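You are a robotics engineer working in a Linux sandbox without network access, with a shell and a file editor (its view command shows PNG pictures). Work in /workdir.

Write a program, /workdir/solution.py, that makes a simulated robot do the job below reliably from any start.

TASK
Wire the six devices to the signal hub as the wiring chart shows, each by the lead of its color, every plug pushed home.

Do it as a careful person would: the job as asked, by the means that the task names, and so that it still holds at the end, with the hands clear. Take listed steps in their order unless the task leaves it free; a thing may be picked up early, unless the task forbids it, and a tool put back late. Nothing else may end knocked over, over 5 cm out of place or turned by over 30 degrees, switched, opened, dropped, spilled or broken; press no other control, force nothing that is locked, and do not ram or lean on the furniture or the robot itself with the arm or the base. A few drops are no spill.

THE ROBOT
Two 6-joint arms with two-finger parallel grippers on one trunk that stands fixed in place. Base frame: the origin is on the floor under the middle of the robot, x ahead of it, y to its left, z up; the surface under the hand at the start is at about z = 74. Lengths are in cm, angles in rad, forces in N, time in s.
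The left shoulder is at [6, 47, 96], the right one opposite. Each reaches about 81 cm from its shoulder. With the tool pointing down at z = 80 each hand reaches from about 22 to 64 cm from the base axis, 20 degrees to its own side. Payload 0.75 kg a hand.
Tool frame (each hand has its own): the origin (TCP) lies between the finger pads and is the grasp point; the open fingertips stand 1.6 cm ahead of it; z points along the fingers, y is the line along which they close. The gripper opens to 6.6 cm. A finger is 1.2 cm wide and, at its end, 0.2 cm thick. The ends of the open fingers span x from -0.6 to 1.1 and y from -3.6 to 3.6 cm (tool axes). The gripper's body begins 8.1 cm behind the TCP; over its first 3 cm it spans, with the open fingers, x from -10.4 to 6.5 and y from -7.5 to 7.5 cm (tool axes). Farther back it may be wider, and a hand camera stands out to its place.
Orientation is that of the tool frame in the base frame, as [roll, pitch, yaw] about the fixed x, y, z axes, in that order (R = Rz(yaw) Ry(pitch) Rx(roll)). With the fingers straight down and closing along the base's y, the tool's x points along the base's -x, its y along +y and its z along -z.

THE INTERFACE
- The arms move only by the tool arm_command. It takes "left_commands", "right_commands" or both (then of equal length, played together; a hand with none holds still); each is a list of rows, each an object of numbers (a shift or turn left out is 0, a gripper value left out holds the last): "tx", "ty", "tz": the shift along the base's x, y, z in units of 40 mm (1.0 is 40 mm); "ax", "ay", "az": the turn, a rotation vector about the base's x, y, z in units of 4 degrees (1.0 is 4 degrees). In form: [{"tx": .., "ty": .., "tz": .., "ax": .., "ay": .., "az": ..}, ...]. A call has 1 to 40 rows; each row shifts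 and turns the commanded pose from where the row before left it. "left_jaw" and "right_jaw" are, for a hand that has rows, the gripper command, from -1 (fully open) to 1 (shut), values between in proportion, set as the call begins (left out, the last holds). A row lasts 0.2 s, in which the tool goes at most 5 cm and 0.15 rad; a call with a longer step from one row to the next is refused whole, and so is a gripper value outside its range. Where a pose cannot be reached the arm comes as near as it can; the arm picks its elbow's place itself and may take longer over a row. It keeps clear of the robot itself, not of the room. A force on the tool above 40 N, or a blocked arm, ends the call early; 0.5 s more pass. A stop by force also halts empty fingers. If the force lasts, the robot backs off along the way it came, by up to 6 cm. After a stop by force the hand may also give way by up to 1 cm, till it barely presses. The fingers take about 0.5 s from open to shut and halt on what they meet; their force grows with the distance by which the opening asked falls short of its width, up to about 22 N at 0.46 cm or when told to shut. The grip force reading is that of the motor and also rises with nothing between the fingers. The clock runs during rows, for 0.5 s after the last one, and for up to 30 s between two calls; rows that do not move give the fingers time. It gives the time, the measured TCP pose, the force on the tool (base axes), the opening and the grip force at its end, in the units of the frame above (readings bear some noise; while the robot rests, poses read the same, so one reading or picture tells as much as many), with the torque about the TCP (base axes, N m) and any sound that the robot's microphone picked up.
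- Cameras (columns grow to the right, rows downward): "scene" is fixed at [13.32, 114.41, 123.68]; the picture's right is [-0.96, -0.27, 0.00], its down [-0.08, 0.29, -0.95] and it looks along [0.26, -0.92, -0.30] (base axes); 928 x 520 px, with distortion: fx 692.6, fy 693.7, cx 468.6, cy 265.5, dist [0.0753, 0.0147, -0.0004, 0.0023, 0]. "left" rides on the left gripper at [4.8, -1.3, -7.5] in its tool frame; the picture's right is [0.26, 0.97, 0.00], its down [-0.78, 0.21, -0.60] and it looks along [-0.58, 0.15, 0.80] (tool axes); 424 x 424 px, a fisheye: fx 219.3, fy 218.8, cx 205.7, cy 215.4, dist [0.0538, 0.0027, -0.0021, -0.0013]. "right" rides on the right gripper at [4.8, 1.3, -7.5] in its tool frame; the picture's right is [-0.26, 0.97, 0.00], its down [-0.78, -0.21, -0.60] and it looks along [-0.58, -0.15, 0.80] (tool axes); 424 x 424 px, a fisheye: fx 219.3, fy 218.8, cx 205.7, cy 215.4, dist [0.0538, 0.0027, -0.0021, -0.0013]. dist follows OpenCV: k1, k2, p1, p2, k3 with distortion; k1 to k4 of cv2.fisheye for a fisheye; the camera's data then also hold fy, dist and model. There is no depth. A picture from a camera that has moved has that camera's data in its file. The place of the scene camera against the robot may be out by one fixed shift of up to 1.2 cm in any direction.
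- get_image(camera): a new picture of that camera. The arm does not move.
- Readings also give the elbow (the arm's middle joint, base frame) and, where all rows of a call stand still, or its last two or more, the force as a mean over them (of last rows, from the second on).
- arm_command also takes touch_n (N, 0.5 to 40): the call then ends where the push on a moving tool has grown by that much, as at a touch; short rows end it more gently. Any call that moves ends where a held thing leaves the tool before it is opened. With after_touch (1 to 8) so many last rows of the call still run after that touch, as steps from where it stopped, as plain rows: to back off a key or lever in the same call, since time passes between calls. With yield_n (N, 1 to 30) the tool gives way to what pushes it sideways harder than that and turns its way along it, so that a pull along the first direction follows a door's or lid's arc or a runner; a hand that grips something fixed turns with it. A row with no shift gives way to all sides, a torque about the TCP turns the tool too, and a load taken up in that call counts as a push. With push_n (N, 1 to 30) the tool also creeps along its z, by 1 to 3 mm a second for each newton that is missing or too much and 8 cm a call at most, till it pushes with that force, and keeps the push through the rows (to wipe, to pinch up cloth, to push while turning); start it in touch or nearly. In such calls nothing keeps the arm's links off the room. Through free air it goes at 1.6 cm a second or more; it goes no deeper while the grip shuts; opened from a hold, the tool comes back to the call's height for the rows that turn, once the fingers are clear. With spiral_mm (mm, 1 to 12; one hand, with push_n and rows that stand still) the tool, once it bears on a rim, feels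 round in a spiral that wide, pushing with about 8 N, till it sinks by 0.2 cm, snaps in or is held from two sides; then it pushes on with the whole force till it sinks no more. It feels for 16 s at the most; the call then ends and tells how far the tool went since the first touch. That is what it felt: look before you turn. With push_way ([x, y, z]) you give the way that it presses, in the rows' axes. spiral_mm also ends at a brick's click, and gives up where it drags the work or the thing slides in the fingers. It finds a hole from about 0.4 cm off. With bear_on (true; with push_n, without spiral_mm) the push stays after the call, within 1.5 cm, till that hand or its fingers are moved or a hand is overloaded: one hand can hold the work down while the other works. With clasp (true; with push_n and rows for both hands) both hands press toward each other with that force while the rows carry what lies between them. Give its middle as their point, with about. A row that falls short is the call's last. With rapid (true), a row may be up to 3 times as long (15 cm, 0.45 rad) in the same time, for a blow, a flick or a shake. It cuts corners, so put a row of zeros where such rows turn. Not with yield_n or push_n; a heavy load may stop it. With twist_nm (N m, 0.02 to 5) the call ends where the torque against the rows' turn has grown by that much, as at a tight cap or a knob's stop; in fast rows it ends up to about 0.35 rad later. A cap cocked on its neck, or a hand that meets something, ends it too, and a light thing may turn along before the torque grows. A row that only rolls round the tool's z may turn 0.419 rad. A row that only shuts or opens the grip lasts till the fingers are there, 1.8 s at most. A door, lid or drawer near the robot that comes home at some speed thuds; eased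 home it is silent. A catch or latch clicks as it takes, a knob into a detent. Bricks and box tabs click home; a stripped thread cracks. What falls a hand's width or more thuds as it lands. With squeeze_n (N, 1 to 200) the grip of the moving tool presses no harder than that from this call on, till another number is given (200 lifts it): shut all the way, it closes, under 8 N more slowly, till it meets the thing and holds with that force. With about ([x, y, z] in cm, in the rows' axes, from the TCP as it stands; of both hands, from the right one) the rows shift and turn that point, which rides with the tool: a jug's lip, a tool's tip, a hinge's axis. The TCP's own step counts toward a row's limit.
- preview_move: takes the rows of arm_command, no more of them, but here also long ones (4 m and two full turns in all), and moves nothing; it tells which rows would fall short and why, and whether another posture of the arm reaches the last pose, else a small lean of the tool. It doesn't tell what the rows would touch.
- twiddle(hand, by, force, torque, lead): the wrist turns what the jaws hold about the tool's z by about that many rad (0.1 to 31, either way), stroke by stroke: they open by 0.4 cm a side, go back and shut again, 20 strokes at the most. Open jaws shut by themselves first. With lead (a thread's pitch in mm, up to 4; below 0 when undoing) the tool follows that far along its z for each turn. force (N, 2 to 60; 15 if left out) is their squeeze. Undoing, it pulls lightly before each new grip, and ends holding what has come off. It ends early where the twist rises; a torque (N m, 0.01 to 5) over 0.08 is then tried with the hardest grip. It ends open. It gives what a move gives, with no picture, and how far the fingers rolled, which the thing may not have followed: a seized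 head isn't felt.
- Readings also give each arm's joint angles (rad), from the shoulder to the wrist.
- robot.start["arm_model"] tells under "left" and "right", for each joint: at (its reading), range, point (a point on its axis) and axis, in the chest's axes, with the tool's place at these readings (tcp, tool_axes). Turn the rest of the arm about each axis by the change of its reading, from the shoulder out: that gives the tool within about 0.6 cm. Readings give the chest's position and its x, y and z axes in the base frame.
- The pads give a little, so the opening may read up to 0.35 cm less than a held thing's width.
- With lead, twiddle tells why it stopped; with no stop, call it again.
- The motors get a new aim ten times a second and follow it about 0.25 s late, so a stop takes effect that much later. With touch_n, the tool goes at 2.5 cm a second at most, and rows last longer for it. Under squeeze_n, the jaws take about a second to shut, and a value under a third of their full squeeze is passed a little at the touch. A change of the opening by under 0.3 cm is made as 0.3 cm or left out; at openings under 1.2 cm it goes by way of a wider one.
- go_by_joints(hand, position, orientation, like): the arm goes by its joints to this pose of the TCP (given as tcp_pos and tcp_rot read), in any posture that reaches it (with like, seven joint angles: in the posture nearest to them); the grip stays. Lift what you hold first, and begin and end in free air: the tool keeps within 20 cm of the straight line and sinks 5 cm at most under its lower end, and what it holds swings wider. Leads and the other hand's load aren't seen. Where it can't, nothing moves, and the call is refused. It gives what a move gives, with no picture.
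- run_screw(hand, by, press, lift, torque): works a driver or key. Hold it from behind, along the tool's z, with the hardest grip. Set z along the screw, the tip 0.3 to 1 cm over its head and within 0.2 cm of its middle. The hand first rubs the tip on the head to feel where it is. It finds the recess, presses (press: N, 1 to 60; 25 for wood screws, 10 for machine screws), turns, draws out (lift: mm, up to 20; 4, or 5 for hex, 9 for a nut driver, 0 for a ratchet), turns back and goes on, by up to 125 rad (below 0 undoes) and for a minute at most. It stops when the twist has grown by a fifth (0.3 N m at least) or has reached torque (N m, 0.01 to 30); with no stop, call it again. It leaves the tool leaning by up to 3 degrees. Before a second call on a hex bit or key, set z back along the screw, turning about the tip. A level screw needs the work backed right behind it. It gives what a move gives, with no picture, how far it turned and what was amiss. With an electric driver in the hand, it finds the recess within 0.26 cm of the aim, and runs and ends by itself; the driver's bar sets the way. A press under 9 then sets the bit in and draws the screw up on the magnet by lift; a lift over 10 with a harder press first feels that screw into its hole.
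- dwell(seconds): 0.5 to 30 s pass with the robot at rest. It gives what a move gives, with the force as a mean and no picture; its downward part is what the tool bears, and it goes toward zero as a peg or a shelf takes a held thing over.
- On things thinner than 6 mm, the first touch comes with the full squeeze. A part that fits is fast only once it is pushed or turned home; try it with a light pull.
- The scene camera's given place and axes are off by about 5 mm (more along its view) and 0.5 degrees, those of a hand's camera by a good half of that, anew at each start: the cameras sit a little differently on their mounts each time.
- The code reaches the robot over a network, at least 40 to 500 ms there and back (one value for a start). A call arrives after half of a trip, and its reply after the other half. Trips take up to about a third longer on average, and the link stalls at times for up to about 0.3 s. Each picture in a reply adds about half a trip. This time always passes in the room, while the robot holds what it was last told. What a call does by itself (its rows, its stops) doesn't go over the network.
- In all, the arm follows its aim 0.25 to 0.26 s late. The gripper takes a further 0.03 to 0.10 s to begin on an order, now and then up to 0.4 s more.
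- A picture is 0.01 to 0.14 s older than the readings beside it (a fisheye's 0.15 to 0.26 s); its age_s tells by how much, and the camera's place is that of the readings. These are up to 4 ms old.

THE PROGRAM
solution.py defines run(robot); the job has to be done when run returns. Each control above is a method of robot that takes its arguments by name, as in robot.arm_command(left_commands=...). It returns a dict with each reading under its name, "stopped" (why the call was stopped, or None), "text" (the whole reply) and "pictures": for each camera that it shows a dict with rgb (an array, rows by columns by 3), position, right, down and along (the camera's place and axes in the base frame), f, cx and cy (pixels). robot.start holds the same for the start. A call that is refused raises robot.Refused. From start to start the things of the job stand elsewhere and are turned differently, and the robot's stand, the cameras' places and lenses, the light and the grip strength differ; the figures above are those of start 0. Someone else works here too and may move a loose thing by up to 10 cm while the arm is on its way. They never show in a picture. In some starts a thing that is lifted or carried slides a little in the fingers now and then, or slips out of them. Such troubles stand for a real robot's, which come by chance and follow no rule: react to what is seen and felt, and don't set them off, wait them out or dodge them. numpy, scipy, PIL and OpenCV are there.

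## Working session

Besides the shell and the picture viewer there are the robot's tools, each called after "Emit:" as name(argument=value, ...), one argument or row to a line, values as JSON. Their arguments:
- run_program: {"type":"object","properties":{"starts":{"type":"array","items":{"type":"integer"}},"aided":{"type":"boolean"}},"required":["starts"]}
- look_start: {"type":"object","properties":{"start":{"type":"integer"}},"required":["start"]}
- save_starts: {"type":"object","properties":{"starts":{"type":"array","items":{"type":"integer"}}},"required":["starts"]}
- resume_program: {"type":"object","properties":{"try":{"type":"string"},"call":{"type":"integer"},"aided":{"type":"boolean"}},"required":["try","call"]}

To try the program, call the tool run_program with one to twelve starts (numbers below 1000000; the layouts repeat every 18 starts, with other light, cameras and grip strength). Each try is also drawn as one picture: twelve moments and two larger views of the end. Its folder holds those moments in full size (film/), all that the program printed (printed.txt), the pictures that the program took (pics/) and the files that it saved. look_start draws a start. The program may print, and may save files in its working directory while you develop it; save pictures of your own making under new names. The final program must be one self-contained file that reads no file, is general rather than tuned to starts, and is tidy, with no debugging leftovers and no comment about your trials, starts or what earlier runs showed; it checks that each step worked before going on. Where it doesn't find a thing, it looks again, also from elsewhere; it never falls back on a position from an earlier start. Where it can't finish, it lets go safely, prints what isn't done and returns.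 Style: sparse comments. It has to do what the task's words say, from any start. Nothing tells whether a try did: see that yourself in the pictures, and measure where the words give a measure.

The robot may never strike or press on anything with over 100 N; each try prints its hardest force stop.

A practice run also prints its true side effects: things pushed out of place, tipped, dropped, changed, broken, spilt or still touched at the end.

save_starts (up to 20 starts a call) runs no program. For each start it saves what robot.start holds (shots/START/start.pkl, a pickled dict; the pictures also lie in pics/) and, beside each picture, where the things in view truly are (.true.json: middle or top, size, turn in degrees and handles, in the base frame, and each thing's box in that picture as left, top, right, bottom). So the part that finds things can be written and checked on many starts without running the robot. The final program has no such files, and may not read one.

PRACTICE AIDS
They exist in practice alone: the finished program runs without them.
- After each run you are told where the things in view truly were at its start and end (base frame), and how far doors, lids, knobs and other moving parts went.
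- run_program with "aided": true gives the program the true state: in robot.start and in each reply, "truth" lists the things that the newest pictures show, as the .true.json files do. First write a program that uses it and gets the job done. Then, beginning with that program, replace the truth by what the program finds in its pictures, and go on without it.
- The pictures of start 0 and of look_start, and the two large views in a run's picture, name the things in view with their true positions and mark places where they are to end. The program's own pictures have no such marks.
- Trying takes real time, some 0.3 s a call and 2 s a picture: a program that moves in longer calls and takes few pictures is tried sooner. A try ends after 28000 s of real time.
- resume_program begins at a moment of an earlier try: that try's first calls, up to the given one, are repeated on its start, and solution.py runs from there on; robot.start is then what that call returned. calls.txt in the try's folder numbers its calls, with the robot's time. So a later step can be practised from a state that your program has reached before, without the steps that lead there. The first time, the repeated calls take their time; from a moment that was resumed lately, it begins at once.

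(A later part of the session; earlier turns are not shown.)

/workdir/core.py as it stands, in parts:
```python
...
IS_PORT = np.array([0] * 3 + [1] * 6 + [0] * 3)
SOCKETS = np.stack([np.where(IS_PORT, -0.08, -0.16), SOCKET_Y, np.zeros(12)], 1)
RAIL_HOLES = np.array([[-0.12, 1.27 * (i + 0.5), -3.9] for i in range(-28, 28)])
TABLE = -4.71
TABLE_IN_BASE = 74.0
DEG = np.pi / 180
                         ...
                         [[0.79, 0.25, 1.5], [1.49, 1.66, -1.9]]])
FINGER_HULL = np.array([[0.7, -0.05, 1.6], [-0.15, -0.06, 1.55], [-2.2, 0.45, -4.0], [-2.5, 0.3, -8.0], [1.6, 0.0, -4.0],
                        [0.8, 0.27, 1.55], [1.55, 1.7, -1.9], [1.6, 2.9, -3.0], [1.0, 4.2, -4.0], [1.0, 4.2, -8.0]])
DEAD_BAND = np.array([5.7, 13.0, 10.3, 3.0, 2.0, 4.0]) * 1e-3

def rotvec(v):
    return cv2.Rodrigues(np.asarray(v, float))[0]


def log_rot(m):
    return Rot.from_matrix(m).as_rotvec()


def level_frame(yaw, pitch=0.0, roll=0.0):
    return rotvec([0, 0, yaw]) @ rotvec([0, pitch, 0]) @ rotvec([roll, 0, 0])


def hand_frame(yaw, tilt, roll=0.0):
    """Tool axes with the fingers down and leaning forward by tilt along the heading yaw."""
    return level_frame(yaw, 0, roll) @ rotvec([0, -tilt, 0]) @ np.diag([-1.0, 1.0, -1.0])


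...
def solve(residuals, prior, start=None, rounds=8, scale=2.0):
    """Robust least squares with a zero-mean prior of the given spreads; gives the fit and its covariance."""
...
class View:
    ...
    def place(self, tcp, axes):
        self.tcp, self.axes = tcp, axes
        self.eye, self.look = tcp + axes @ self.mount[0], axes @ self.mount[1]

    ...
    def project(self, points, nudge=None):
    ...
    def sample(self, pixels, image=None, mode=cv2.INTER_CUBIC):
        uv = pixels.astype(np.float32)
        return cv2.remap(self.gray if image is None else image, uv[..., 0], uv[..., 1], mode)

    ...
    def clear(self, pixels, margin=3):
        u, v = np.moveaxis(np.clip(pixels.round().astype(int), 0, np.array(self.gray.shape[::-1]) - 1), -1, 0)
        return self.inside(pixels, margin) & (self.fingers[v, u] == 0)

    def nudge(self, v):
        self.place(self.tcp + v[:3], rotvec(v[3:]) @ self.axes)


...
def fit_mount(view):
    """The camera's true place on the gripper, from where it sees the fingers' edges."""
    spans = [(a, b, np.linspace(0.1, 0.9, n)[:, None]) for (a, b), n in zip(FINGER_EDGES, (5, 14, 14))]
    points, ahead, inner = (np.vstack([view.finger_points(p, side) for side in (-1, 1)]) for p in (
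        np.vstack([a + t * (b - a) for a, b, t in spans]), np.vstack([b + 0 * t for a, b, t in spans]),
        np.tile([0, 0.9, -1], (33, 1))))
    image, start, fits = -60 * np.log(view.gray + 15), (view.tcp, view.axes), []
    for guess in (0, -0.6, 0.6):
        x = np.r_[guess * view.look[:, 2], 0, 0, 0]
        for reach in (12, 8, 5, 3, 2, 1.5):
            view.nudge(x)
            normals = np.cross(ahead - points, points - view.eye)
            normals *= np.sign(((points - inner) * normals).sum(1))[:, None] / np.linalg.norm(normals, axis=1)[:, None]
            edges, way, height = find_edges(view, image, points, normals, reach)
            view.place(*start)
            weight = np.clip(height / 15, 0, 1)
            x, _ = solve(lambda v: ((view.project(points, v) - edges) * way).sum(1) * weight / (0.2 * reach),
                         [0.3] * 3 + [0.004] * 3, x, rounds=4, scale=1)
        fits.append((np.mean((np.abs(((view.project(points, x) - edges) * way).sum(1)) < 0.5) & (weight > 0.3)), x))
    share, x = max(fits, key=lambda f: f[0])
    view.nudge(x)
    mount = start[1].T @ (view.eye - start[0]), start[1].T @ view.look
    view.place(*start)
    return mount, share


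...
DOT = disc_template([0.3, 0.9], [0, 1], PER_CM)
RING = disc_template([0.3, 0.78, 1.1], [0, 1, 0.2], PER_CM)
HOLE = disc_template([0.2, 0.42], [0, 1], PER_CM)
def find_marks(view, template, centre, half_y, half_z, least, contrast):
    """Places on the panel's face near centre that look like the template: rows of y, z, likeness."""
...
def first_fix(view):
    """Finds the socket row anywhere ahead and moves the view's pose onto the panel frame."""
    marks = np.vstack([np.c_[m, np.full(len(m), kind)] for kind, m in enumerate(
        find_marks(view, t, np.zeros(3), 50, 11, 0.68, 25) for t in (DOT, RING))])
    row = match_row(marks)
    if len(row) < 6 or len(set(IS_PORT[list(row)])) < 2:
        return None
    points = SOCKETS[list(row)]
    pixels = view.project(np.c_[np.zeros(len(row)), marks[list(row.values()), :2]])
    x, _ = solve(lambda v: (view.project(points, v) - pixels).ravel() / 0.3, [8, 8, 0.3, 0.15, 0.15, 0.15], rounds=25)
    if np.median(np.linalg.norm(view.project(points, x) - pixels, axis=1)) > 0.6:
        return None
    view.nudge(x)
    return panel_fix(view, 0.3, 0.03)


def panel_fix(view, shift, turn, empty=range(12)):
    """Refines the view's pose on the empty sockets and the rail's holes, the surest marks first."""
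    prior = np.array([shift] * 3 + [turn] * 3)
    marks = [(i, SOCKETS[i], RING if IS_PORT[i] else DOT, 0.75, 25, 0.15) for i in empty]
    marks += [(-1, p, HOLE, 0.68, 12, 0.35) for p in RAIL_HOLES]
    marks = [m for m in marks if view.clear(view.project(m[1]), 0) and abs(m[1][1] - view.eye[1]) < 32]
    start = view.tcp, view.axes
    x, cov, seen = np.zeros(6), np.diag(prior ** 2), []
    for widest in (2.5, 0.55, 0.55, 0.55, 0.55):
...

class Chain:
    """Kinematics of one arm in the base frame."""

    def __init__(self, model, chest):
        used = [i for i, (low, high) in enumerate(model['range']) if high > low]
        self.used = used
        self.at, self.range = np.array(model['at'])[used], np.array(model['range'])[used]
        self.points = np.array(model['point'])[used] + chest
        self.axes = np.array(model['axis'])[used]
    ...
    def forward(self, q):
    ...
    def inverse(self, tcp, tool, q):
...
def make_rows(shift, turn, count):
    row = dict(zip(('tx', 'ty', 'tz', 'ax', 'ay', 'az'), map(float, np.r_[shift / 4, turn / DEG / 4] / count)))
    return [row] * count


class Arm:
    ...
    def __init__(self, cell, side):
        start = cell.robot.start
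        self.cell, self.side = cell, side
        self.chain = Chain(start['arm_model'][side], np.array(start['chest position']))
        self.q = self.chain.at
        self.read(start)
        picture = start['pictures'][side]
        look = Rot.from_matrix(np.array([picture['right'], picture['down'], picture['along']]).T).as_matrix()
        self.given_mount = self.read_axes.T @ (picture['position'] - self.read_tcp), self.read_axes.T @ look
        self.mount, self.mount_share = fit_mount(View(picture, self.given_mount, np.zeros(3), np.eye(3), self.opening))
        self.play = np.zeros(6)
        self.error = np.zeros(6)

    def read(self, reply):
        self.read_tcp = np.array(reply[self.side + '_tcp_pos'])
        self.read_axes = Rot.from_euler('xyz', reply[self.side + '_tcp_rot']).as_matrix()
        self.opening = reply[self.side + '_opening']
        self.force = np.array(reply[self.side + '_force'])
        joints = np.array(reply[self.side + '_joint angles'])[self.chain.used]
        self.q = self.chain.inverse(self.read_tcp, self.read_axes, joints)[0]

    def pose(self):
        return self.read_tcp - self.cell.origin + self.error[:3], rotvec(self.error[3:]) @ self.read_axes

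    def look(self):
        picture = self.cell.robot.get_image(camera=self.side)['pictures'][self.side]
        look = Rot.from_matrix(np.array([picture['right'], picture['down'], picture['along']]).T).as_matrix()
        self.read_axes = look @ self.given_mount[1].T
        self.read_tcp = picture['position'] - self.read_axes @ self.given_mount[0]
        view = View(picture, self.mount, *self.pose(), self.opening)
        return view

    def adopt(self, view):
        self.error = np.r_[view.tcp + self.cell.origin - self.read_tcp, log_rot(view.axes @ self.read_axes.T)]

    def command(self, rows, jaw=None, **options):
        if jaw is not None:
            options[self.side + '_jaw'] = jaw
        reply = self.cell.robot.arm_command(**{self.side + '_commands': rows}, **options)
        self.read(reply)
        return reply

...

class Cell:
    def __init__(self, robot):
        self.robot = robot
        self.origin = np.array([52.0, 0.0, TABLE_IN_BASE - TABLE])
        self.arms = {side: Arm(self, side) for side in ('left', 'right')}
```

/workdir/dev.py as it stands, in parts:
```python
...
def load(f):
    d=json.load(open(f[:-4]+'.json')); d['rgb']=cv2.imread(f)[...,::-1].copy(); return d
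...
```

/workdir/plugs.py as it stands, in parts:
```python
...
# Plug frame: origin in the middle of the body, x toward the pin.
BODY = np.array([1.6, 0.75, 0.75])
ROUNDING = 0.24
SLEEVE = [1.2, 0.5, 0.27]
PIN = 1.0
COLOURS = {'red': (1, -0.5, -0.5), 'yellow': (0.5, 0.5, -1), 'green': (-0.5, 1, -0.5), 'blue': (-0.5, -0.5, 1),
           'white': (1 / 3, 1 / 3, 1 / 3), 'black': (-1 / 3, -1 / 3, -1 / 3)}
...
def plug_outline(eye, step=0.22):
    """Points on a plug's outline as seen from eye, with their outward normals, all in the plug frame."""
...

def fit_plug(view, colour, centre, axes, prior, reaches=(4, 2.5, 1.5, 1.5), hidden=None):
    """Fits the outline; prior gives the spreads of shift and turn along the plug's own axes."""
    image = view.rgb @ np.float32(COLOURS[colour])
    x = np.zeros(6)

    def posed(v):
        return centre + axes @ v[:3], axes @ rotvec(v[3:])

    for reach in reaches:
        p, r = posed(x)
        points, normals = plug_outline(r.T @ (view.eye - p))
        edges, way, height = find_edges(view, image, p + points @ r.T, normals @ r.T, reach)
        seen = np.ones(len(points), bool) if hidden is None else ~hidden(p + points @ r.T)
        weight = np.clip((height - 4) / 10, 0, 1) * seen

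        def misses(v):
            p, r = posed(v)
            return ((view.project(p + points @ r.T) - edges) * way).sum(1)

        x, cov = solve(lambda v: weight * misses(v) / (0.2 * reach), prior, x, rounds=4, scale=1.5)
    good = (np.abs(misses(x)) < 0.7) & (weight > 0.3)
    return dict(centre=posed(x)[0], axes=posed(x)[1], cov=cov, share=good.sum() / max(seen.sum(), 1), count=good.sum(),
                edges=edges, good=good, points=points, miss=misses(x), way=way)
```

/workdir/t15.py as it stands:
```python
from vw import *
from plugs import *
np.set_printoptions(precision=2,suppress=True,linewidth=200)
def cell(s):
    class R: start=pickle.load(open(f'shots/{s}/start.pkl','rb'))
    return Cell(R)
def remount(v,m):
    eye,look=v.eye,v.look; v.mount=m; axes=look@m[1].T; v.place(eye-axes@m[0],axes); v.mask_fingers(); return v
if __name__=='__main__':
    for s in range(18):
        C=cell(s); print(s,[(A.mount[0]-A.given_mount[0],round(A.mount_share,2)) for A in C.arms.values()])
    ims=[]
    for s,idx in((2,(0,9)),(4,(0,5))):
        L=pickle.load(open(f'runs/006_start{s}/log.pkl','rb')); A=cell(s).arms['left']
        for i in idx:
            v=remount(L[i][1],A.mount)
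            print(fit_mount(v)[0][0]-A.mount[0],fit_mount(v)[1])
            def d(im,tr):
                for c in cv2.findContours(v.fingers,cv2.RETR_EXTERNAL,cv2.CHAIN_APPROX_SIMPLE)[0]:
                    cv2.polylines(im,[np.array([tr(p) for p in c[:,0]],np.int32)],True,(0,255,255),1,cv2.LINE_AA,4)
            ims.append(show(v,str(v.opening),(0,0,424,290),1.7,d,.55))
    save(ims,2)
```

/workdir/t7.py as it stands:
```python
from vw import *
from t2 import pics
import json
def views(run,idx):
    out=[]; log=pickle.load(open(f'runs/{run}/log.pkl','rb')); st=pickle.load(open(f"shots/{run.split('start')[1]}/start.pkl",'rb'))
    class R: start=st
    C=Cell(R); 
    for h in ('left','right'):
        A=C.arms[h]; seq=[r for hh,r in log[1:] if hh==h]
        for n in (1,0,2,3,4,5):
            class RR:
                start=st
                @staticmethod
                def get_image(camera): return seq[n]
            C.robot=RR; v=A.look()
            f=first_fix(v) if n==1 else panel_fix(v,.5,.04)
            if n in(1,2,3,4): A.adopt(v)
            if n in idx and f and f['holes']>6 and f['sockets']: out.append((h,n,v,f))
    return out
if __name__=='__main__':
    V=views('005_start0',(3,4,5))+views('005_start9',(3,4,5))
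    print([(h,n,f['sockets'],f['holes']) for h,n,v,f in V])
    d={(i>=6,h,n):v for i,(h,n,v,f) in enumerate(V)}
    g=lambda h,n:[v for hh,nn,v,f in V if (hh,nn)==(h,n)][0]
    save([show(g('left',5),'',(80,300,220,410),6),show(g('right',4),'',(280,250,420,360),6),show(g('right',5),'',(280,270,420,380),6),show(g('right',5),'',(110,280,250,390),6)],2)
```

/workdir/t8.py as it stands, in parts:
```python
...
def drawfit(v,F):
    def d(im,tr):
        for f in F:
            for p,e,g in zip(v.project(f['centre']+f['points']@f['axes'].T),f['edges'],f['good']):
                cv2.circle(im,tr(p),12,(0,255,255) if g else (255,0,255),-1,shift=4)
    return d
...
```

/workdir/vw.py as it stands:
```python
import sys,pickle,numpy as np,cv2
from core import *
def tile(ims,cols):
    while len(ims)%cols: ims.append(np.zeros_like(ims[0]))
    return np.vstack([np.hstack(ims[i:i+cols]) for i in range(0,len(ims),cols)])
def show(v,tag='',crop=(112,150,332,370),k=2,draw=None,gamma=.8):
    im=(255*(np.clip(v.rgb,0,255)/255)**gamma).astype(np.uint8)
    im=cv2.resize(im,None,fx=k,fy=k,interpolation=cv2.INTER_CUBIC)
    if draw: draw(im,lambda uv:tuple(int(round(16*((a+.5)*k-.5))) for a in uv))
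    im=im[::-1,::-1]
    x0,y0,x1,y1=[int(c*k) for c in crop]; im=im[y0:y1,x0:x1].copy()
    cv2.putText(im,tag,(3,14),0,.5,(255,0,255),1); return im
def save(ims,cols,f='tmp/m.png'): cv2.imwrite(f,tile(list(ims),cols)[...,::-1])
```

View /workdir/tmp/m.png

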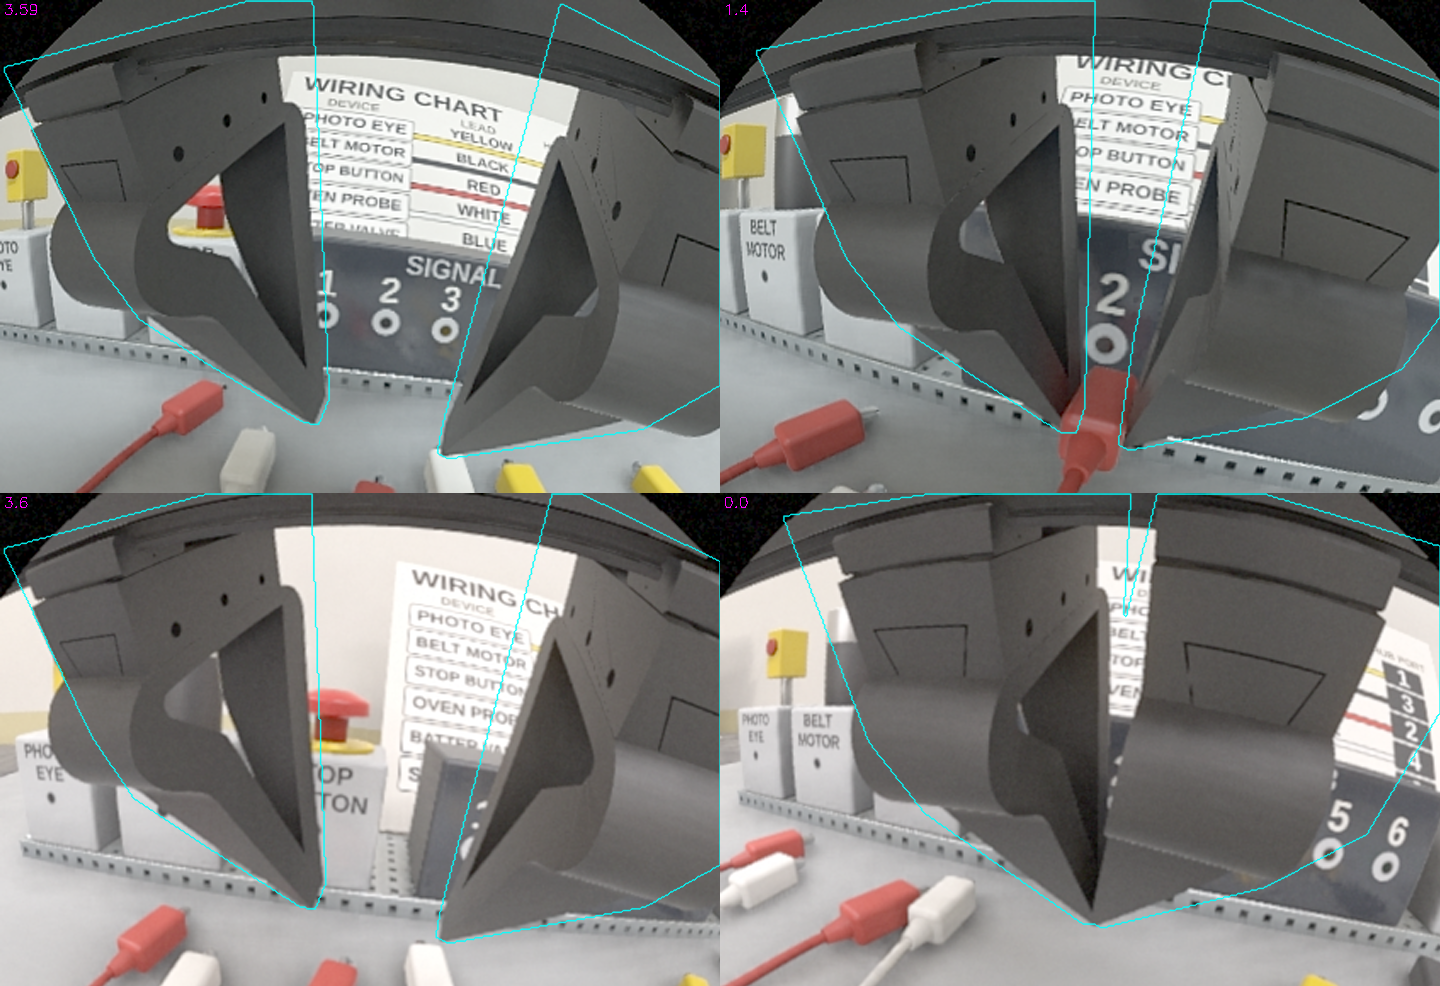

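```bash
cd /workdir && sed -i 's/\[-2.5, 0.3, -8.0\], \[1.6, 0.0, -4.0\]/[-2.5, 0.8, -8.0], [1.6, 0.6, -4.0]/' core.py && python - <<'E'
p=open('plugs.py').read()
p=p.replace("seen = np.ones(len(points), bool) if hidden is None else ~hidden(p + points @ r.T)","seen = view.clear(view.project(p + points @ r.T)) if not held else ~behind_pad(view, p + points @ r.T)")
p=p.replace("hidden=None","held=False")
p=p.replace("def fit_plug",'''def behind_pad(view, points):
    eye, points = view.mount[0], (points - view.tcp) @ view.axes
    pad = np.sign(eye[1]) * BODY[1]
    x, _, z = (eye + (points - eye) * ((pad - eye[1]) / (points[:, 1] - eye[1] + 1e-6))[:, None]).T
    return (np.abs(x - 0.25 + 0.09 * (1.6 - z)) < 0.65 + 0.25 * (1.6 - z)) & (z < 1.75) & (z > -7)


def fit_plug''',1)
p+='''

CHROMA = {'red': (0.75, -0.33, -0.43), 'yellow': (0.62, 0.42, -1.04), 'green': (-0.36, 0.42, -0.06),
          'blue': (-0.44, -0.04, 0.48)}
MAP_X, MAP_Y, MAP_PER_CM = (-33.0, -0.6), (-46.0, 48.0), 5


def table_grid(height):
    x, y = np.meshgrid(np.arange(*MAP_X, 1 / MAP_PER_CM), np.arange(*MAP_Y, 1 / MAP_PER_CM), indexing='ij')
    return np.stack([x, y, np.full_like(x, TABLE + height)], -1)


def colour_maps(view, grid):
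    """How much each spot of the grid looks like each lead's colour, judged against the table round it."""
    pixels = view.project(grid)
    seen = view.clear(pixels) & (np.linalg.norm(grid - view.eye, axis=-1) < 2.6 * (view.eye[2] - TABLE) + 4)
    image = np.log(np.maximum(view.sample(pixels, view.rgb), 0) + 8)
    if not seen.any():
        return {c: np.zeros(seen.shape, np.float32) for c in COLOURS}, seen
    table = np.median(image[seen], 0)
    image = image - table
    light = image.mean(2)
    chroma = image - light[..., None]
    grey = np.clip(2 - np.linalg.norm(chroma, axis=2) / 0.14, 0, 1)
    weight = (seen * (grey > 0.9)).astype(np.float32)
    for spread in (0.6, 0.25, 0.1):
        ground = (cv2.GaussianBlur(light * weight, (0, 0), 1.8 * MAP_PER_CM)
                  / (cv2.GaussianBlur(weight, (0, 0), 1.8 * MAP_PER_CM) + 1e-4))
        weight = (seen * (grey > 0.9) / (1 + ((light - ground) / spread) ** 4)).astype(np.float32)
    maps = {'white': np.clip((light - ground) / 0.15, 0, 1) * grey, 'black': np.clip((ground - light) / 0.6, 0, 1) * grey}
    for colour, way in CHROMA.items():
        share = chroma @ np.float32(way) / np.dot(way, way)
        cosine = share * np.linalg.norm(way) / (np.linalg.norm(chroma, axis=2) + 1e-6)
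        maps[colour] = np.clip(share / 0.55, 0, 1) * np.clip((cosine - 0.78) / 0.1, 0, 1)
    return {c: (m * seen).astype(np.float32) for c, m in maps.items()}, seen


def seek_plug(view, colour, spot):
    """The best lying pose near a spot, by the strength of the outline."""
    image = cv2.GaussianBlur(view.rgb @ np.float32(COLOURS[colour]), (0, 0), 0.8)
    shifts = np.array([[a, b, 0] for a in np.arange(-1.2, 1.3, 0.2) for b in np.arange(-0.45, 0.5, 0.15)])
    best = []
    for yaw in np.arange(-180, 180, 10) * DEG:
        axes = level_frame(yaw)
        points, normals = plug_outline(axes.T @ (view.eye - spot), 0.35)
        points = spot + (points[None] + shifts[:, None]) @ axes.T
        inner, outer = (view.sample(view.project(points + s * normals @ axes.T), image, cv2.INTER_LINEAR)
                        for s in (-0.17, 0.17))
        score = np.tanh((inner - outer) / 15).mean(1)
        best.append((score.max(), yaw, spot + axes @ shifts[score.argmax()]))
    score, yaw, centre = max(best, key=lambda b: b[0])
    return centre, yaw, score


def find_plugs(view, colours=COLOURS, near=None, radius=4.0):
    """Plugs lying on the table in this view."""
    grid = table_grid(0.9)
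    maps, _ = colour_maps(view, grid)
    disc = cv2.getStructuringElement(cv2.MORPH_ELLIPSE, (7, 7)).astype(np.float32)
    plugs = []
    for colour in colours:
        solid = cv2.filter2D(maps[colour], -1, disc / disc.sum())
        count, labels, stats, middles = cv2.connectedComponentsWithStats((solid > 0.7).astype(np.uint8))
        for n in range(1, count):
            spot = grid[labels == n].mean(0) - [0, 0, 0.9 - BODY[2]]
            if not 8 < stats[n, cv2.CC_STAT_AREA] < 600 or (near is not None and np.linalg.norm(spot - near) > radius):
                continue
            centre, yaw, score = seek_plug(view, colour, spot)
            if score < 0.5:
                continue
            fit = fit_plug(view, colour, centre, level_frame(yaw), [0.4, 0.4, 0.1, 0.02, 0.03, 0.15], (3, 2, 1.5))
            plugs.append(dict(fit, colour=colour, score=score, range=np.linalg.norm(centre - view.eye)))
    return plugs
'''
open('plugs.py','w').write(p)
E
cat > t16.py <<'E'
from t15 import *
from t8 import drawfit,truth
import time
V=pickle.load(open('tmp/V.pkl','rb')); ims=[]
for s in V:
    C=cell(s)
    for h,n,v,f in V[s]:
        if n not in (1,2): continue
        remount(v,C.arms[h].mount); t=time.time(); F=find_plugs(v)
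        print(s,h,round(time.time()-t,1),' '.join(f"{p['colour']}({p['centre'][0]:.1f},{p['centre'][1]:.1f},{np.arctan2(p['axes'][1,0],p['axes'][0,0])/DEG:.0f}) s{p['score']:.2f}/{p['share']:.2f}" for p in F))
        ims.append(show(v,str(s),(0,250,424,424),1.8,drawfit(v,F)))
save(ims[:10],2)
E
rm tmp/m.png; python t16.py
```

```text
0 left 0.3 red(-9.7,14.5,-26) s1.00/1.00 red(-5.9,21.8,-27) s1.00/1.00 blue(-5.8,31.1,-17) s0.99/1.00 blue(-3.3,38.9,-17) s0.99/1.00 white(-6.7,-6.0,-4) s1.00/0.98 white(-5.4,2.3,-8) s1.00/1.00
0 right 0.4 yellow(-12.0,-9.0,9) s1.00/1.00 yellow(-12.4,0.7,64) s0.54/0.13 green(-5.5,-28.3,6) s0.97/1.00 green(-4.5,-36.5,6) s0.95/1.00 white(-6.8,-5.2,-2) s0.99/0.92 white(-5.3,3.0,-7) s0.98/0.98 black(-12.3,-24.0,-171) s0.57/0.22 black(-10.2,-15.7,21) s1.00/1.00 black(-7.4,-23.4,21) s1.00/1.00
2 left 0.3 red(-10.7,5.4,-14) s1.00/1.00 red(-4.7,14.2,-18) s1.00/1.00 yellow(-9.0,-1.3,1) s1.00/1.00 blue(-13.1,30.2,-19) s0.99/1.00 blue(-10.5,38.0,-19) s0.98/1.00 white(-8.3,2.0,-0) s0.99/1.00 white(-8.3,10.2,-1) s1.00/0.90
2 right 0.3 yellow(-9.0,-0.5,-0) s1.00/1.00 yellow(-8.9,-8.7,1) s1.00/0.98 green(-7.6,-25.6,-38) s0.97/0.72 white(-12.5,-3.0,75) s0.53/0.19 white(-8.2,2.8,-0) s0.97/1.00 black(-14.7,-23.9,-12) s0.89/1.00 black(-13.5,-16.0,171) s0.67/0.82
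4 left 0.4 red(-6.8,14.8,-12) s1.00/0.98 red(-4.9,22.8,-13) s1.00/1.00 yellow(-6.7,-3.8,-29) s1.00/1.00 blue(-14.9,29.2,-13) s1.00/1.00 blue(-12.9,35.9,-124) s0.61/0.43 white(-7.7,19.9,-1) s1.00/1.00 white(-5.1,10.8,2) s1.00/1.00 white(-3.7,-14.1,-25) s0.72/0.64 black(-3.9,-11.3,-25) s0.99/1.00
4 right 0.4 red(-6.9,15.4,-10) s0.95/1.00 yellow(-10.5,-10.5,-26) s1.00/1.00 yellow(-6.7,-3.1,-28) s1.00/1.00 green(-15.1,-18.8,18) s0.99/1.00 green(-12.4,-27.0,-21) s0.69/0.29 white(-5.0,11.5,3) s0.99/1.00 black(-6.7,-18.5,-23) s1.00/1.00 black(-3.9,-10.8,-25) s0.99/1.00
5 left 0.3 red(-11.5,23.0,30) s1.00/1.00 red(-8.0,14.2,23) s1.00/1.00 yellow(-6.2,-2.3,3) s1.00/1.00 blue(-7.8,32.7,-30) s0.99/1.00 blue(-3.9,39.9,-30) s1.00/1.00 white(-4.4,2.3,3) s0.98/0.96 white(-4.0,10.5,-3) s1.00/0.79 black(-5.9,-6.2,7) s0.91/1.00
5 right 0.4 yellow(-5.6,-9.3,4) s1.00/1.00 yellow(-6.3,-1.1,2) s1.00/1.00 green(-9.4,-29.2,29) s0.98/1.00 green(-5.3,-36.4,29) s0.99/1.00 white(-10.0,-8.1,145) s0.69/0.27 white(-9.3,-4.2,-169) s0.89/0.74 white(-4.3,3.5,2) s0.91/1.00 black(-5.9,-5.2,6) s1.00/0.98 black(-4.9,-13.4,7) s1.00/1.00
9 left 0.4 red(-16.0,23.5,-160) s0.85/0.75 red(-13.0,15.8,-160) s0.87/0.82 yellow(-4.5,-2.3,-2) s1.00/1.00 yellow(-4.4,5.9,-1) s1.00/1.00 blue(-5.4,30.7,-25) s0.99/1.00 blue(-2.0,38.2,-23) s0.99/1.00 white(-3.2,1.3,-5) s0.99/1.00 white(-3.1,9.5,-1) s1.00/1.00 white(-2.9,-14.0,-8) s0.63/0.71 black(-3.1,-12.2,-8) s0.97/1.00
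9 right 0.3 yellow(-4.5,-1.6,0) s1.00/1.00 yellow(-4.4,6.7,0) s1.00/1.00 green(-4.3,-34.3,-9) s0.94/1.00 green(-3.4,-26.1,-7) s0.95/1.00 white(-3.1,1.9,-4) s0.98/0.98 white(-3.0,10.2,1) s1.00/1.00 black(-4.1,-19.9,-7) s0.99/0.98 black(-3.2,-11.8,-7) s0.99/1.00
15 left 0.3 red(-4.5,15.3,-11) s1.00/0.98 red(-2.8,23.3,-11) s1.00/1.00 yellow(-5.9,-1.6,-3) s1.00/1.00 yellow(-5.5,6.7,-3) s1.00/0.90 blue(-10.1,33.8,-31) s1.00/1.00 blue(-5.9,40.8,-31) s1.00/1.00 white(-12.3,8.6,166) s0.71/0.30
15 right 0.3 red(-4.5,16.0,-11) s1.00/1.00 yellow(-5.9,-0.8,-2) s1.00/1.00 yellow(-5.5,7.5,-1) s1.00/1.00 green(-10.4,-32.2,112) s0.59/0.54 white(-14.2,1.5,1) s0.64/1.00 black(-7.7,-16.7,34) s0.99/1.00 black(-3.3,-23.4,32) s0.99/0.98
```

View /workdir/tmp/m.png

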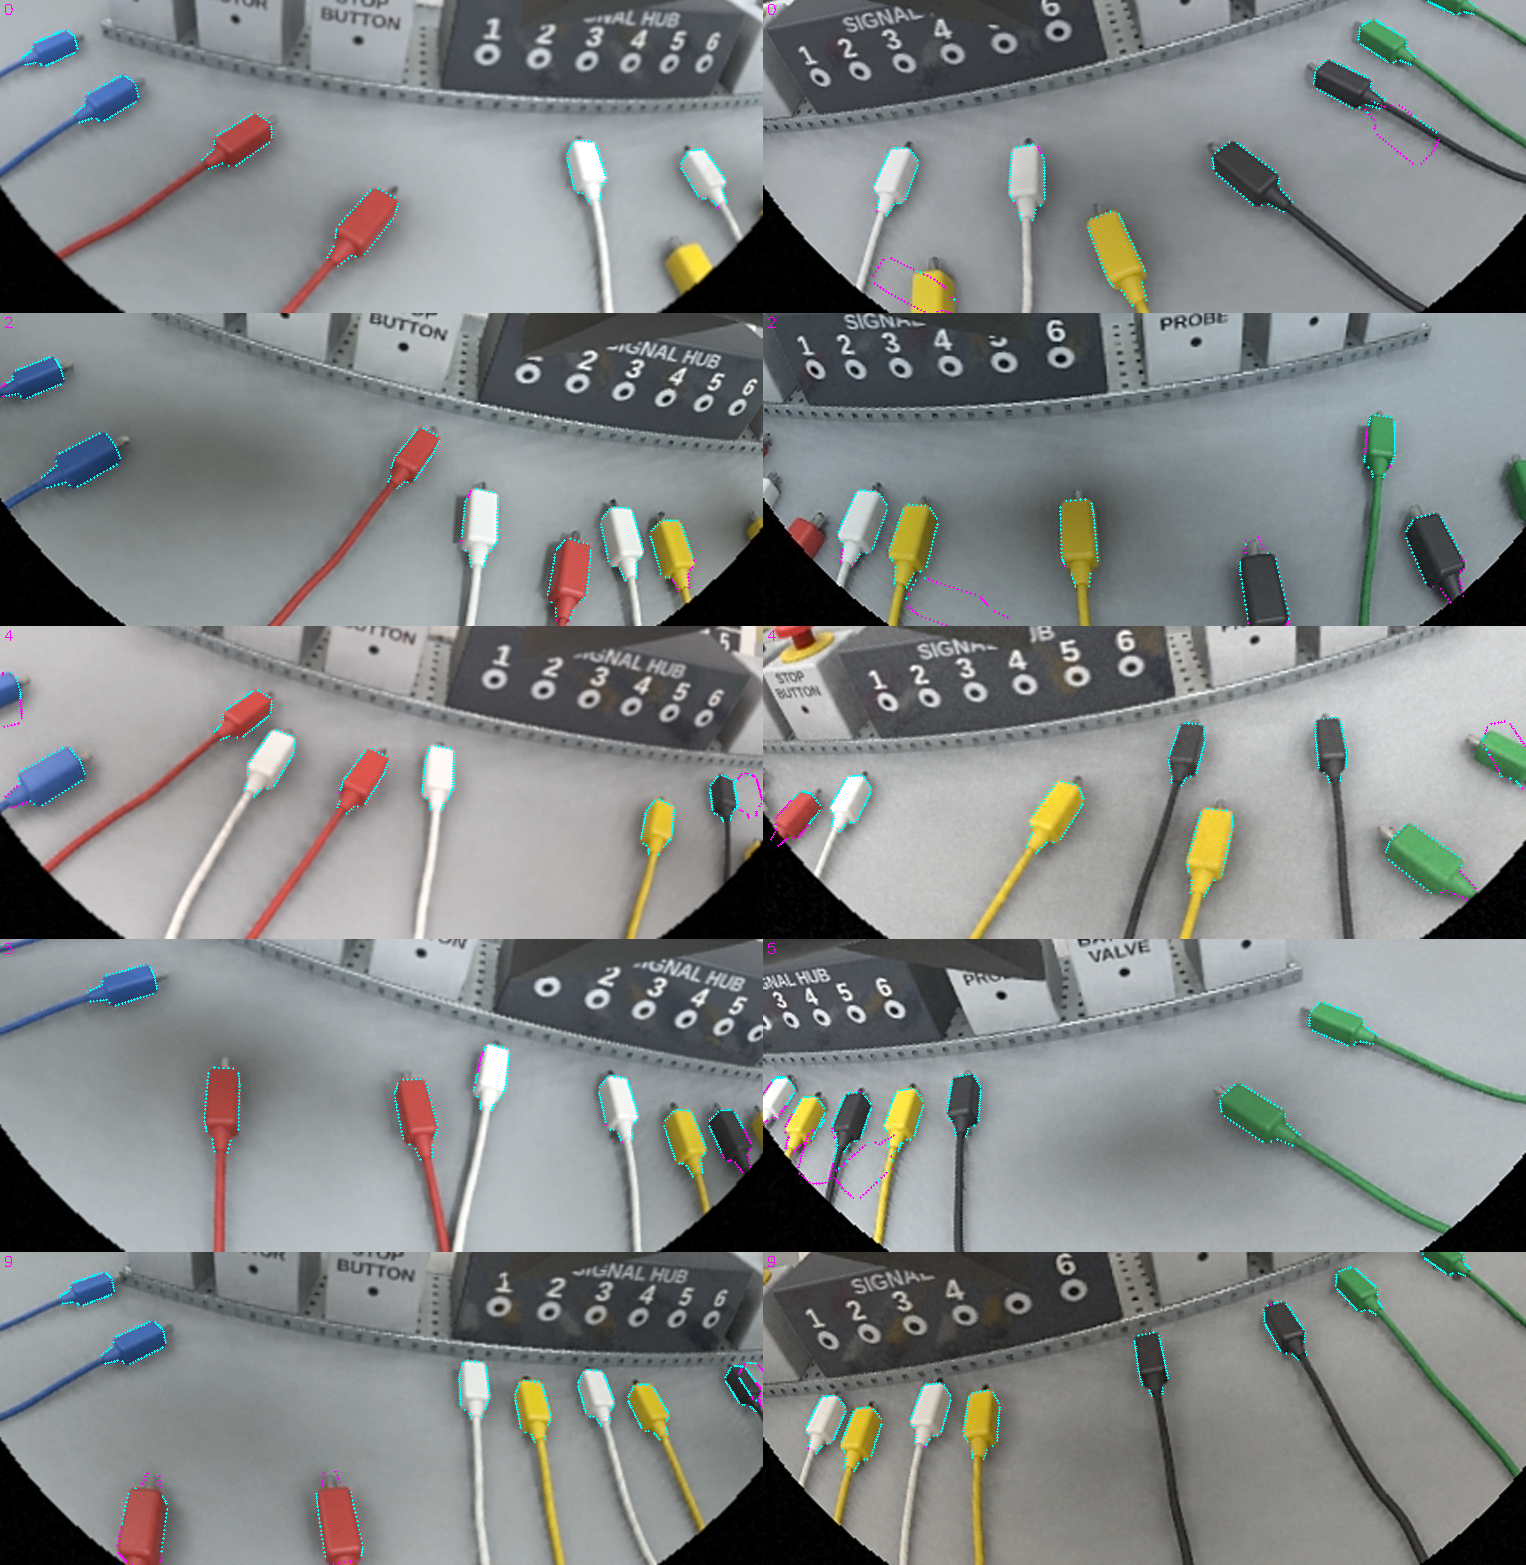

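```bash
cd /workdir && cat > t17.py <<'E'
from t15 import *
import core,plugs
from scipy.optimize import least_squares
V=pickle.load(open('tmp/V.pkl','rb'))
# bundle: views x plugs with edges held fixed
DATA=[]
for s in V:
    C=cell(s); vs=[]; P=[]
    for h,n,v,f in V[s]:
        remount(v,C.arms[h].mount); f=panel_fix(v,.2,.02); F=[]
        for p in find_plugs(v):
            p=dict(p,**fit_plug(v,p['colour'],p['centre'],p['axes'],[.5,.5,.5,.002,.002,.1],(2,1.5,1.5)))
            if p['share']<.9 or p['score']<.93: continue
            k=[i for i,q in enumerate(P) if q['colour']==p['colour'] and np.linalg.norm(q['centre']-p['centre'])<2]
            if not k: P.append(p); k=[len(P)-1]
            F.append((k[0],p))
        vs.append((v,[x for x in f['seen'] if np.linalg.norm(v.project(x[1])-x[2])<1],F))
    DATA.append((s,vs,P))
pickle.dump(DATA,open('tmp/DATA.pkl','wb'))
E
cat > t18.py <<'E'
from t15 import *
from scipy.optimize import least_squares
DATA=pickle.load(open('tmp/DATA.pkl','rb'))
np.set_printoptions(precision=3,suppress=True,linewidth=200)
for s,vs,P in DATA:
    nv=len(vs)
    def res(z):
        g=z[:8]; X=z[8:8+6*nv].reshape(-1,6); Q=z[8+6*nv:].reshape(-1,3); r=[]
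        for (v,seen,F),x in zip(vs,X):
            pts=np.array([m[1]+([g[1],0,g[2]] if m[0]<0 else [g[6]*(1-IS_PORT[m[0]]),0,0]) for m in seen])
            r.append(((v.project(pts,x)-[m[2] for m in seen])/np.array([m[3] for m in seen])[:,None]).ravel())
            for k,p in F:
                R=level_frame(np.arctan2(P[k]['axes'][1,0],P[k]['axes'][0,0])+Q[k,2]); c=np.r_[P[k]['centre'][:2]+Q[k,:2],g[0]]
                r.append((((v.project(c+(p['points']*[1+g[3],1+g[4],1+g[4]])@R.T,x)-p['edges'])*p['way']).sum(1)-g[5]*(p['colour']=='white')-g[7])*p['good']/.5)
            r.append(x/[2,2,2,.1,.1,.1])
        return np.concatenate(r)
    z=np.zeros(8+6*nv+3*len(P)); z[0]=-3.8
    o=least_squares(res,z,loss='soft_l1',max_nfev=12,x_scale='jac'); sd=np.sqrt(np.diag(np.linalg.pinv(o.jac.T@o.jac)))
    print(s,nv,len(P),'zc,holex,holez,len,wid,white,dotx,px',o.x[:8],sd[:8],np.std(o.fun).round(2))
E
python t17.py && python t18.py
```

```text
0 7 11 zc,holex,holez,len,wid,white,dotx,px [-3.783  0.031 -0.002 -0.044 -0.016  0.017  0.024 -0.004] [0.023 0.021 0.01  0.005 0.005 0.049 0.023 0.061] 1.32Traceback (most recent call last):
  File "/workdir/t18.py", line 18, in <module>
    o=least_squares(res,z,loss='soft_l1',max_nfev=12,x_scale='jac'); sd=np.sqrt(np.diag(np.linalg.pinv(o.jac.T@o.jac)))
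    return func(*args, **kwargs)
    vector_fun = VectorFunction(
        fun_wrapped,
    ...<6 lines>...
        workers=workers
    )
    self._update_fun()
    ~~~~~~~~~~~~~~~~^^
    self.f = self.fun_wrapped(xp_copy(self.x))
             ~~~~~~~~~~~~~~~~^^^^^^^^^^^^^^^^^
    return np.atleast_1d(self.fun(x))
                         ~~~~~~~~^^^
    return self.f(x, *self.args, **self.kwargs)
           ~~~~~~^^^^^^^^^^^^^^^^^^^^^^^^^^^^^^
  File "/workdir/t18.py", line 11, in res
    r.append(((v.project(pts,x)-[m[2] for m in seen])/np.array([m[3] for m in seen])[:,None]).ravel())
               ~~~~~~~~~^^^^^^^
  File "/workdir/core.py", line 86, in project
    c = (np.asarray(points, float) - eye) @ look
         ~~~~~~~~~~~~~~~~~~~~~~~~~~^~~~~
ValueError: operands could not be broadcast together with shapes (0,) (3,) 
```

```bash
cd /workdir && sed -i 's/^    nv=len(vs)/    print([(len(seen),len(F)) for v,seen,F in vs]); vs=[x for x in vs if len(x[1])>8]; nv=len(vs)/; s/max_nfev=12/max_nfev=40/' t18.py && python t18.py
```

```text
[(50, 6), (15, 3), (24, 3), (34, 3), (42, 7), (20, 3), (26, 3)]
0 7 11 zc,holex,holez,len,wid,white,dotx,px [-3.726  0.092 -0.023 -0.018 -0.021 -0.11  -0.008  0.266] [0.014 0.015 0.007 0.003 0.004 0.036 0.017 0.046] 0.38
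[(44, 7), (14, 1), (18, 1), (26, 2), (49, 3), (0, 1), (24, 0), (32, 0)]
2 7 9 zc,holex,holez,len,wid,white,dotx,px [-3.738  0.082 -0.002 -0.01  -0.01  -0.108 -0.002  0.37 ] [0.03  0.02  0.008 0.006 0.007 0.049 0.018 0.077] 0.36
[(47, 7), (21, 4), (30, 4), (54, 7), (23, 2), (31, 3), (36, 4)]
4 7 10 zc,holex,holez,len,wid,white,dotx,px [-3.738  0.1   -0.024 -0.015 -0.023 -0.177 -0.003  0.246] [0.012 0.015 0.007 0.003 0.004 0.035 0.015 0.052] 0.4
[(43, 6), (13, 2), (16, 3), (39, 7), (19, 4), (28, 3), (32, 4)]
5 7 12 zc,holex,holez,len,wid,white,dotx,px [-3.74   0.096 -0.019 -0.016 -0.026 -0.061 -0.004  0.217] [0.014 0.017 0.008 0.003 0.004 0.051 0.019 0.05 ] 0.38
[(47, 7), (15, 2), (22, 3), (30, 4), (44, 8), (19, 2), (22, 4), (29, 4)]
9 8 10 zc,holex,holez,len,wid,white,dotx,px [-3.739  0.098 -0.016 -0.02  -0.023 -0.1   -0.011  0.218] [0.01  0.015 0.006 0.003 0.004 0.033 0.015 0.048] 0.35
[(50, 6), (17, 4), (21, 2), (29, 4), (49, 5), (17, 2), (25, 2), (30, 4)]
15 8 9 zc,holex,holez,len,wid,white,dotx,px [ -3.737   0.093  -0.023  -0.017  -0.024 462.879  -0.009   0.226] [0.011 0.015 0.007 0.003 0.004 0.    0.015 0.049] 0.35
```

```bash
cd /workdir && python - <<'E'
s=open('core.py').read()
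s=s.replace("[[-0.12, 1.27 * (i + 0.5), -3.9]","[[-0.025, 1.27 * (i + 0.5), -3.92]").replace("TABLE = -4.71","TABLE = -4.475")
a=s.index("def panel_fix"); b=s.index("class Chain")
s=s[:a]+'''def panel_fix(view, prior, empty=range(12)):
    """Refines the view's pose on the empty sockets and the rail's holes, the surest marks first."""
    marks = [(i, SOCKETS[i], RING if IS_PORT[i] else DOT, 0.75, 25, 0.15) for i in empty]
    marks += [(-1, p, HOLE, 0.68, 12, 0.35) for p in RAIL_HOLES]
    marks = [m for m in marks if abs(m[1][1] - view.eye[1]) < 32 and view.clear(view.project(m[1]), 0)]
    start = view.tcp, view.axes
    x, cov, seen = np.zeros(6), np.diag(np.square(prior)), []

    def window(point):
        sight = point - view.eye
        on_face = ((np.eye(3) - np.outer(sight / sight[0], [1, 0, 0]))[1:]
                   @ np.c_[np.eye(3), np.cross(np.eye(3), point - view.tcp).T])
        return 2.5 * np.sqrt(np.diag(on_face @ cov @ on_face.T)) + 0.15

    while marks:
        doubt = np.array([window(m[1])[0] / (0.8 if m[0] < 0 else 3.0) for m in marks])
        if doubt.min() > 1:
            break
        now = doubt <= max(0.6, np.sort(doubt)[:3].max() * (doubt.min() > 0.6))
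        for index, point, template, least, contrast, noise in itertools.compress(marks, now):
            size = window(point)
            found = find_marks(view, template, point, *size, least, contrast)
            if len(found):
                cost = (((found[:, :2] - point[1:]) / size) ** 2).sum(1) - 5 * found[:, 2]
                seen.append((index, point, view.project(np.r_[point[0], found[cost.argmin(), :2]]), noise))
        marks = list(itertools.compress(marks, ~now))
        if seen:
            points, pixels, noise = (np.array([s[k] for s in seen]) for k in (1, 2, 3))
            view.place(*start)
            x, cov = solve(lambda v: ((view.project(points, v) - pixels) / noise[:, None]).ravel(), prior, x)
            view.nudge(x)
    good = [s for s in seen if np.linalg.norm(view.project(s[1]) - s[2]) < 3.5 * s[3]]
    return dict(sockets=[s[0] for s in good if s[0] >= 0], holes=sum(s[0] < 0 for s in good), cov=cov, nudge=x,
                seen=seen)


'''+s[b:]
s=s.replace("return panel_fix(view, 0.3, 0.03)","return panel_fix(view, [0.3] * 3 + [0.03] * 3)").replace("[8, 8, 0.3, 0.15","[8, 8, 0.6, 0.15")
a=s.index("    def command("); b=s.index("class Cell")
s=s[:a]+'''    def command(self, rows, opening=None, **options):
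        if opening is not None:
            options[self.side + '_jaw'] = float(np.clip(1 - opening / 3.3, -1, 1))
        reply = self.cell.robot.arm_command(**{self.side + '_commands': rows}, **options)
        self.read(reply)
        return reply

    def move(self, tcp, axes, speed=3.0, force=None, **options):
        read_tcp, read_axes = tcp + self.cell.origin - self.error[:3], rotvec(-self.error[3:]) @ axes
        shift, turn = read_tcp - self.read_tcp, log_rot(read_axes @ self.read_axes.T)
        q0 = self.q
        q1, miss = self.chain.inverse(read_tcp, read_axes, q0)
        jac0, jac1 = self.chain.forward(q0)[2], self.chain.forward(q1)[2]
        far = np.linalg.norm(shift) > 3
        rates = np.linalg.solve(jac1, np.r_[shift, turn]) if far else q1 - q0
        lead = np.where(np.abs(rates) > 4e-4, np.sign(rates) * DEAD_BAND, np.clip(self.lead, -DEAD_BAND, DEAD_BAND))
        if force is not None:
            lead = lead + jac1[:3].T @ force / 100 / STIFFNESS
        step = np.r_[shift, turn] + jac1 @ lead - jac0 @ self.lead
        count = int(np.ceil(max(np.linalg.norm(step[:3]) / speed, np.linalg.norm(step[3:]) / 0.12, 1)))
        before = self.lead
        reply = self.command(make_rows(step[:3], step[3:], count) + [{}], **options)
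        self.lead = lead + q1 - self.q
        self.cell.moves.append((self.side, q0, q1, self.q, before, lead, far, force is not None, reply['stopped']))
        if reply['stopped']:
            self.lead = np.zeros(6)
        elif force is None:
            self.lead = np.where(np.abs(self.q - q0) > 1e-3, lead, np.clip(self.lead, -DEAD_BAND, DEAD_BAND))
        return reply


'''+s[b:]
s=s.replace("self.play = np.zeros(6)","self.lead = np.zeros(6)").replace("        self.robot = robot\n","        self.robot = robot\n        self.moves = []\n")
s=s.replace("DEAD_BAND = ","STIFFNESS = np.array([200.0, 170.0, 240.0, 60.0, 60.0, 30.0])\nDEAD_BAND = ",1)
open('core.py','w').write(s)
p=open('plugs.py').read()
p=p.replace("[1.6, 0.75, 0.75]","[1.575, 0.735, 0.735]").replace("- edges) * way).sum(1)\n","- edges) * way).sum(1) + EDGE_BLOOM\n").replace("PIN = 1.0","PIN = 1.0\nEDGE_BLOOM = 0.2")
open('plugs.py','w').write(p)
E
cat > solution.py <<'E'
import sys,pickle; sys.path.insert(0,'/workdir')
from plugs import *
import os
np.set_printoptions(precision=2,suppress=True,linewidth=200)
def run(robot):
    F=open('log.txt','w'); L=[]; S=int(os.getcwd().split('start')[-1]) if 'start' in os.getcwd() else 0
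    def P(*a): print(*a,file=F,flush=True)
    C=Cell(robot); T=30*DEG; empty=set(range(12))
    def go(p,R,**k):
        r=A.move(np.array(p,float),R,**k); q,S=A.pose()
        P('  go',np.array(p),'miss',q-p,log_rot(S@R.T)/DEG,'F',A.force,'open',A.opening,r['stopped'],r['time'],[k+':'+str(r[k]) for k in r if 'sound' in k or 'hear' in k]); return r
    def keep(tag,v,x=None): L.append((tag,A.side,v,A.q.copy(),A.error.copy(),x)); pickle.dump((L,C.moves),open('log.pkl','wb'))
    def fix(tag,s=.3,t=.02):
        v=A.look(); start=v.tcp,v.axes; f=panel_fix(v,[s]*3+[t]*3,empty); ok=f['holes']>5
        if ok: A.adopt(v)
        else: v.place(*start)
        P(tag,f['sockets'],f['holes'],'err',A.error[:3],A.error[3:]/DEG,'sd',np.sqrt(np.diag(f['cov']))*[1,1,1,57,57,57]); keep(tag,v); return v
    plugs={}
    for side,sg in(('left',1),('right',-1)):
        A=C.arms[side]
        go([-12,12*sg,10],hand_frame(0,35*DEG))
        v=A.look(); f=first_fix(v)
        if sg>0: C.origin[:2]=(A.read_tcp-v.tcp)[:2]
        A.adopt(v); P(C.origin,A.error,f['sockets'],f['holes']); keep('first',v)
        for y in (6,26):
            go([-17,y*sg,7],hand_frame(0,12*DEG)); v=fix('survey',.4,.03)
        plugs[side]=sorted([p for p in find_plugs(v,['red' if sg>0 else 'green']) if p['share']>.8],key=lambda p:abs(p['centre'][1]))
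        go([-18,30*sg,14],hand_frame(0,20*DEG))
    offs={0:[(0,0),(0,0),(0,0),(0,0)],2:[(.15,0),(0,.15),(-.15,0),(0,-.15)],4:[(.3,0),(0,.3),(-.3,0),(0,-.3)],5:[(.5,0),(0,.5),(0,-.5),(-.5,0)]}[S]
    for (side,colour,k,sock),off in zip((('left','red',0,4),('left','red',1,2),('right','green',1,11),('right','green',0,7)),offs):
        A=C.arms[side]; p=plugs[side][k]; P('====',side,colour,sock,off)
        def grasp(p):
            yaw=np.arctan2(p['axes'][1,0],p['axes'][0,0]); c=np.r_[p['centre'][:2],TABLE+BODY[2]]
            return c-level_frame(yaw)@[.55,0,-1.15],hand_frame(yaw,T)
        for h in (5,2.2):
            g,R=grasp(p); go(g+[0,0,h],R,opening=2.9); v=fix('above')
            c=[q for q in find_plugs(v,[colour],p['centre']) if q['share']>.6]; P('   plug',[(q['centre'],q['share']) for q in c])
            if c: p=c[0]
        g,R=grasp(p); go(g,R,speed=1); v=A.look(); keep('at',v,p)
        A.command([{}]*3,opening=0); t,Rt=A.pose(); P('shut',A.opening,t-g)
        hc=Rt.T@(p['centre']-t)*[1,0,1]; hR=hand_frame(0,T).T
        go(g+[0,0,5],R)
        def inhand(v,wide=1):
            f=fit_plug(v,colour,v.tcp+v.axes@hc,v.axes@hR,np.array([.2,.05,.2,.005,.08,.01])*wide,(4,2.5,1.5,1.5),held=True)
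            c,r=v.axes.T@(f['centre']-v.tcp),v.axes.T@f['axes']; L[-1]=L[-1][:5]+(f,)
            P('   hand',hand_frame(0,T)@c,log_rot(hand_frame(0,T)@r)/DEG,round(f['share'],2),f['count'],'sd',np.sqrt(np.diag(f['cov']))*[1,1,1,57,57,57],'tip',f['centre']+f['axes'][:,0]*(BODY[0]+PIN)-SOCKETS[sock],'rot',log_rot(f['axes'])/DEG); return c,r
        def at(d): R=hR.T; return SOCKETS[sock]+[-d-BODY[0]-PIN,off[0],off[1]]-R@hc,R
        for d in (4,2.5,1.4,.6):
            go(*at(d)); hc,hR=inhand(fix(f'd{d}',.3 if d==4 else .12,.02 if d==4 else .006))
        for d in (.1,-.3,-.7,-1.1,-1.1,-1.1,-1.1):
            n=0 if d>-1 else n+7
            r=go(*at(d),speed=.3,force=np.array([n,0,0.])); t,Rt=A.pose(); P('      tip',t+Rt@(hc+hR[:,0]*(BODY[0]+PIN))-SOCKETS[sock],[l for l in r['text'].split('\n') if not l.startswith(('left','right','chest','time'))])
            if r['stopped']: break
        inhand(fix('pushed',.15,.01))
        t,Rt=A.pose(); go(t,Rt,force=np.zeros(3)); A.command([{}]*2,opening=2.4); t,Rt=A.pose(); fix('open',.15,.01)
        go(t+[-1.5,0,3],Rt); v=fix('off'); empty.discard(sock)
        f=fit_plug(v,colour,SOCKETS[sock]-[BODY[0],0,0],np.eye(3),[.4,.1,.1,.1,.1,.1],(5,3,1.5,1.5)); P('   seat',f['centre']-SOCKETS[sock],log_rot(f['axes'])/DEG,f['share']); L[-1]=L[-1][:5]+(f,); keep('end',v)
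        if k==(side=='left'): go([-18,30*(1 if side=='left' else -1),14],hand_frame(0,20*DEG))
    robot.get_image(camera='scene')
E
```

```text
(no output)
```

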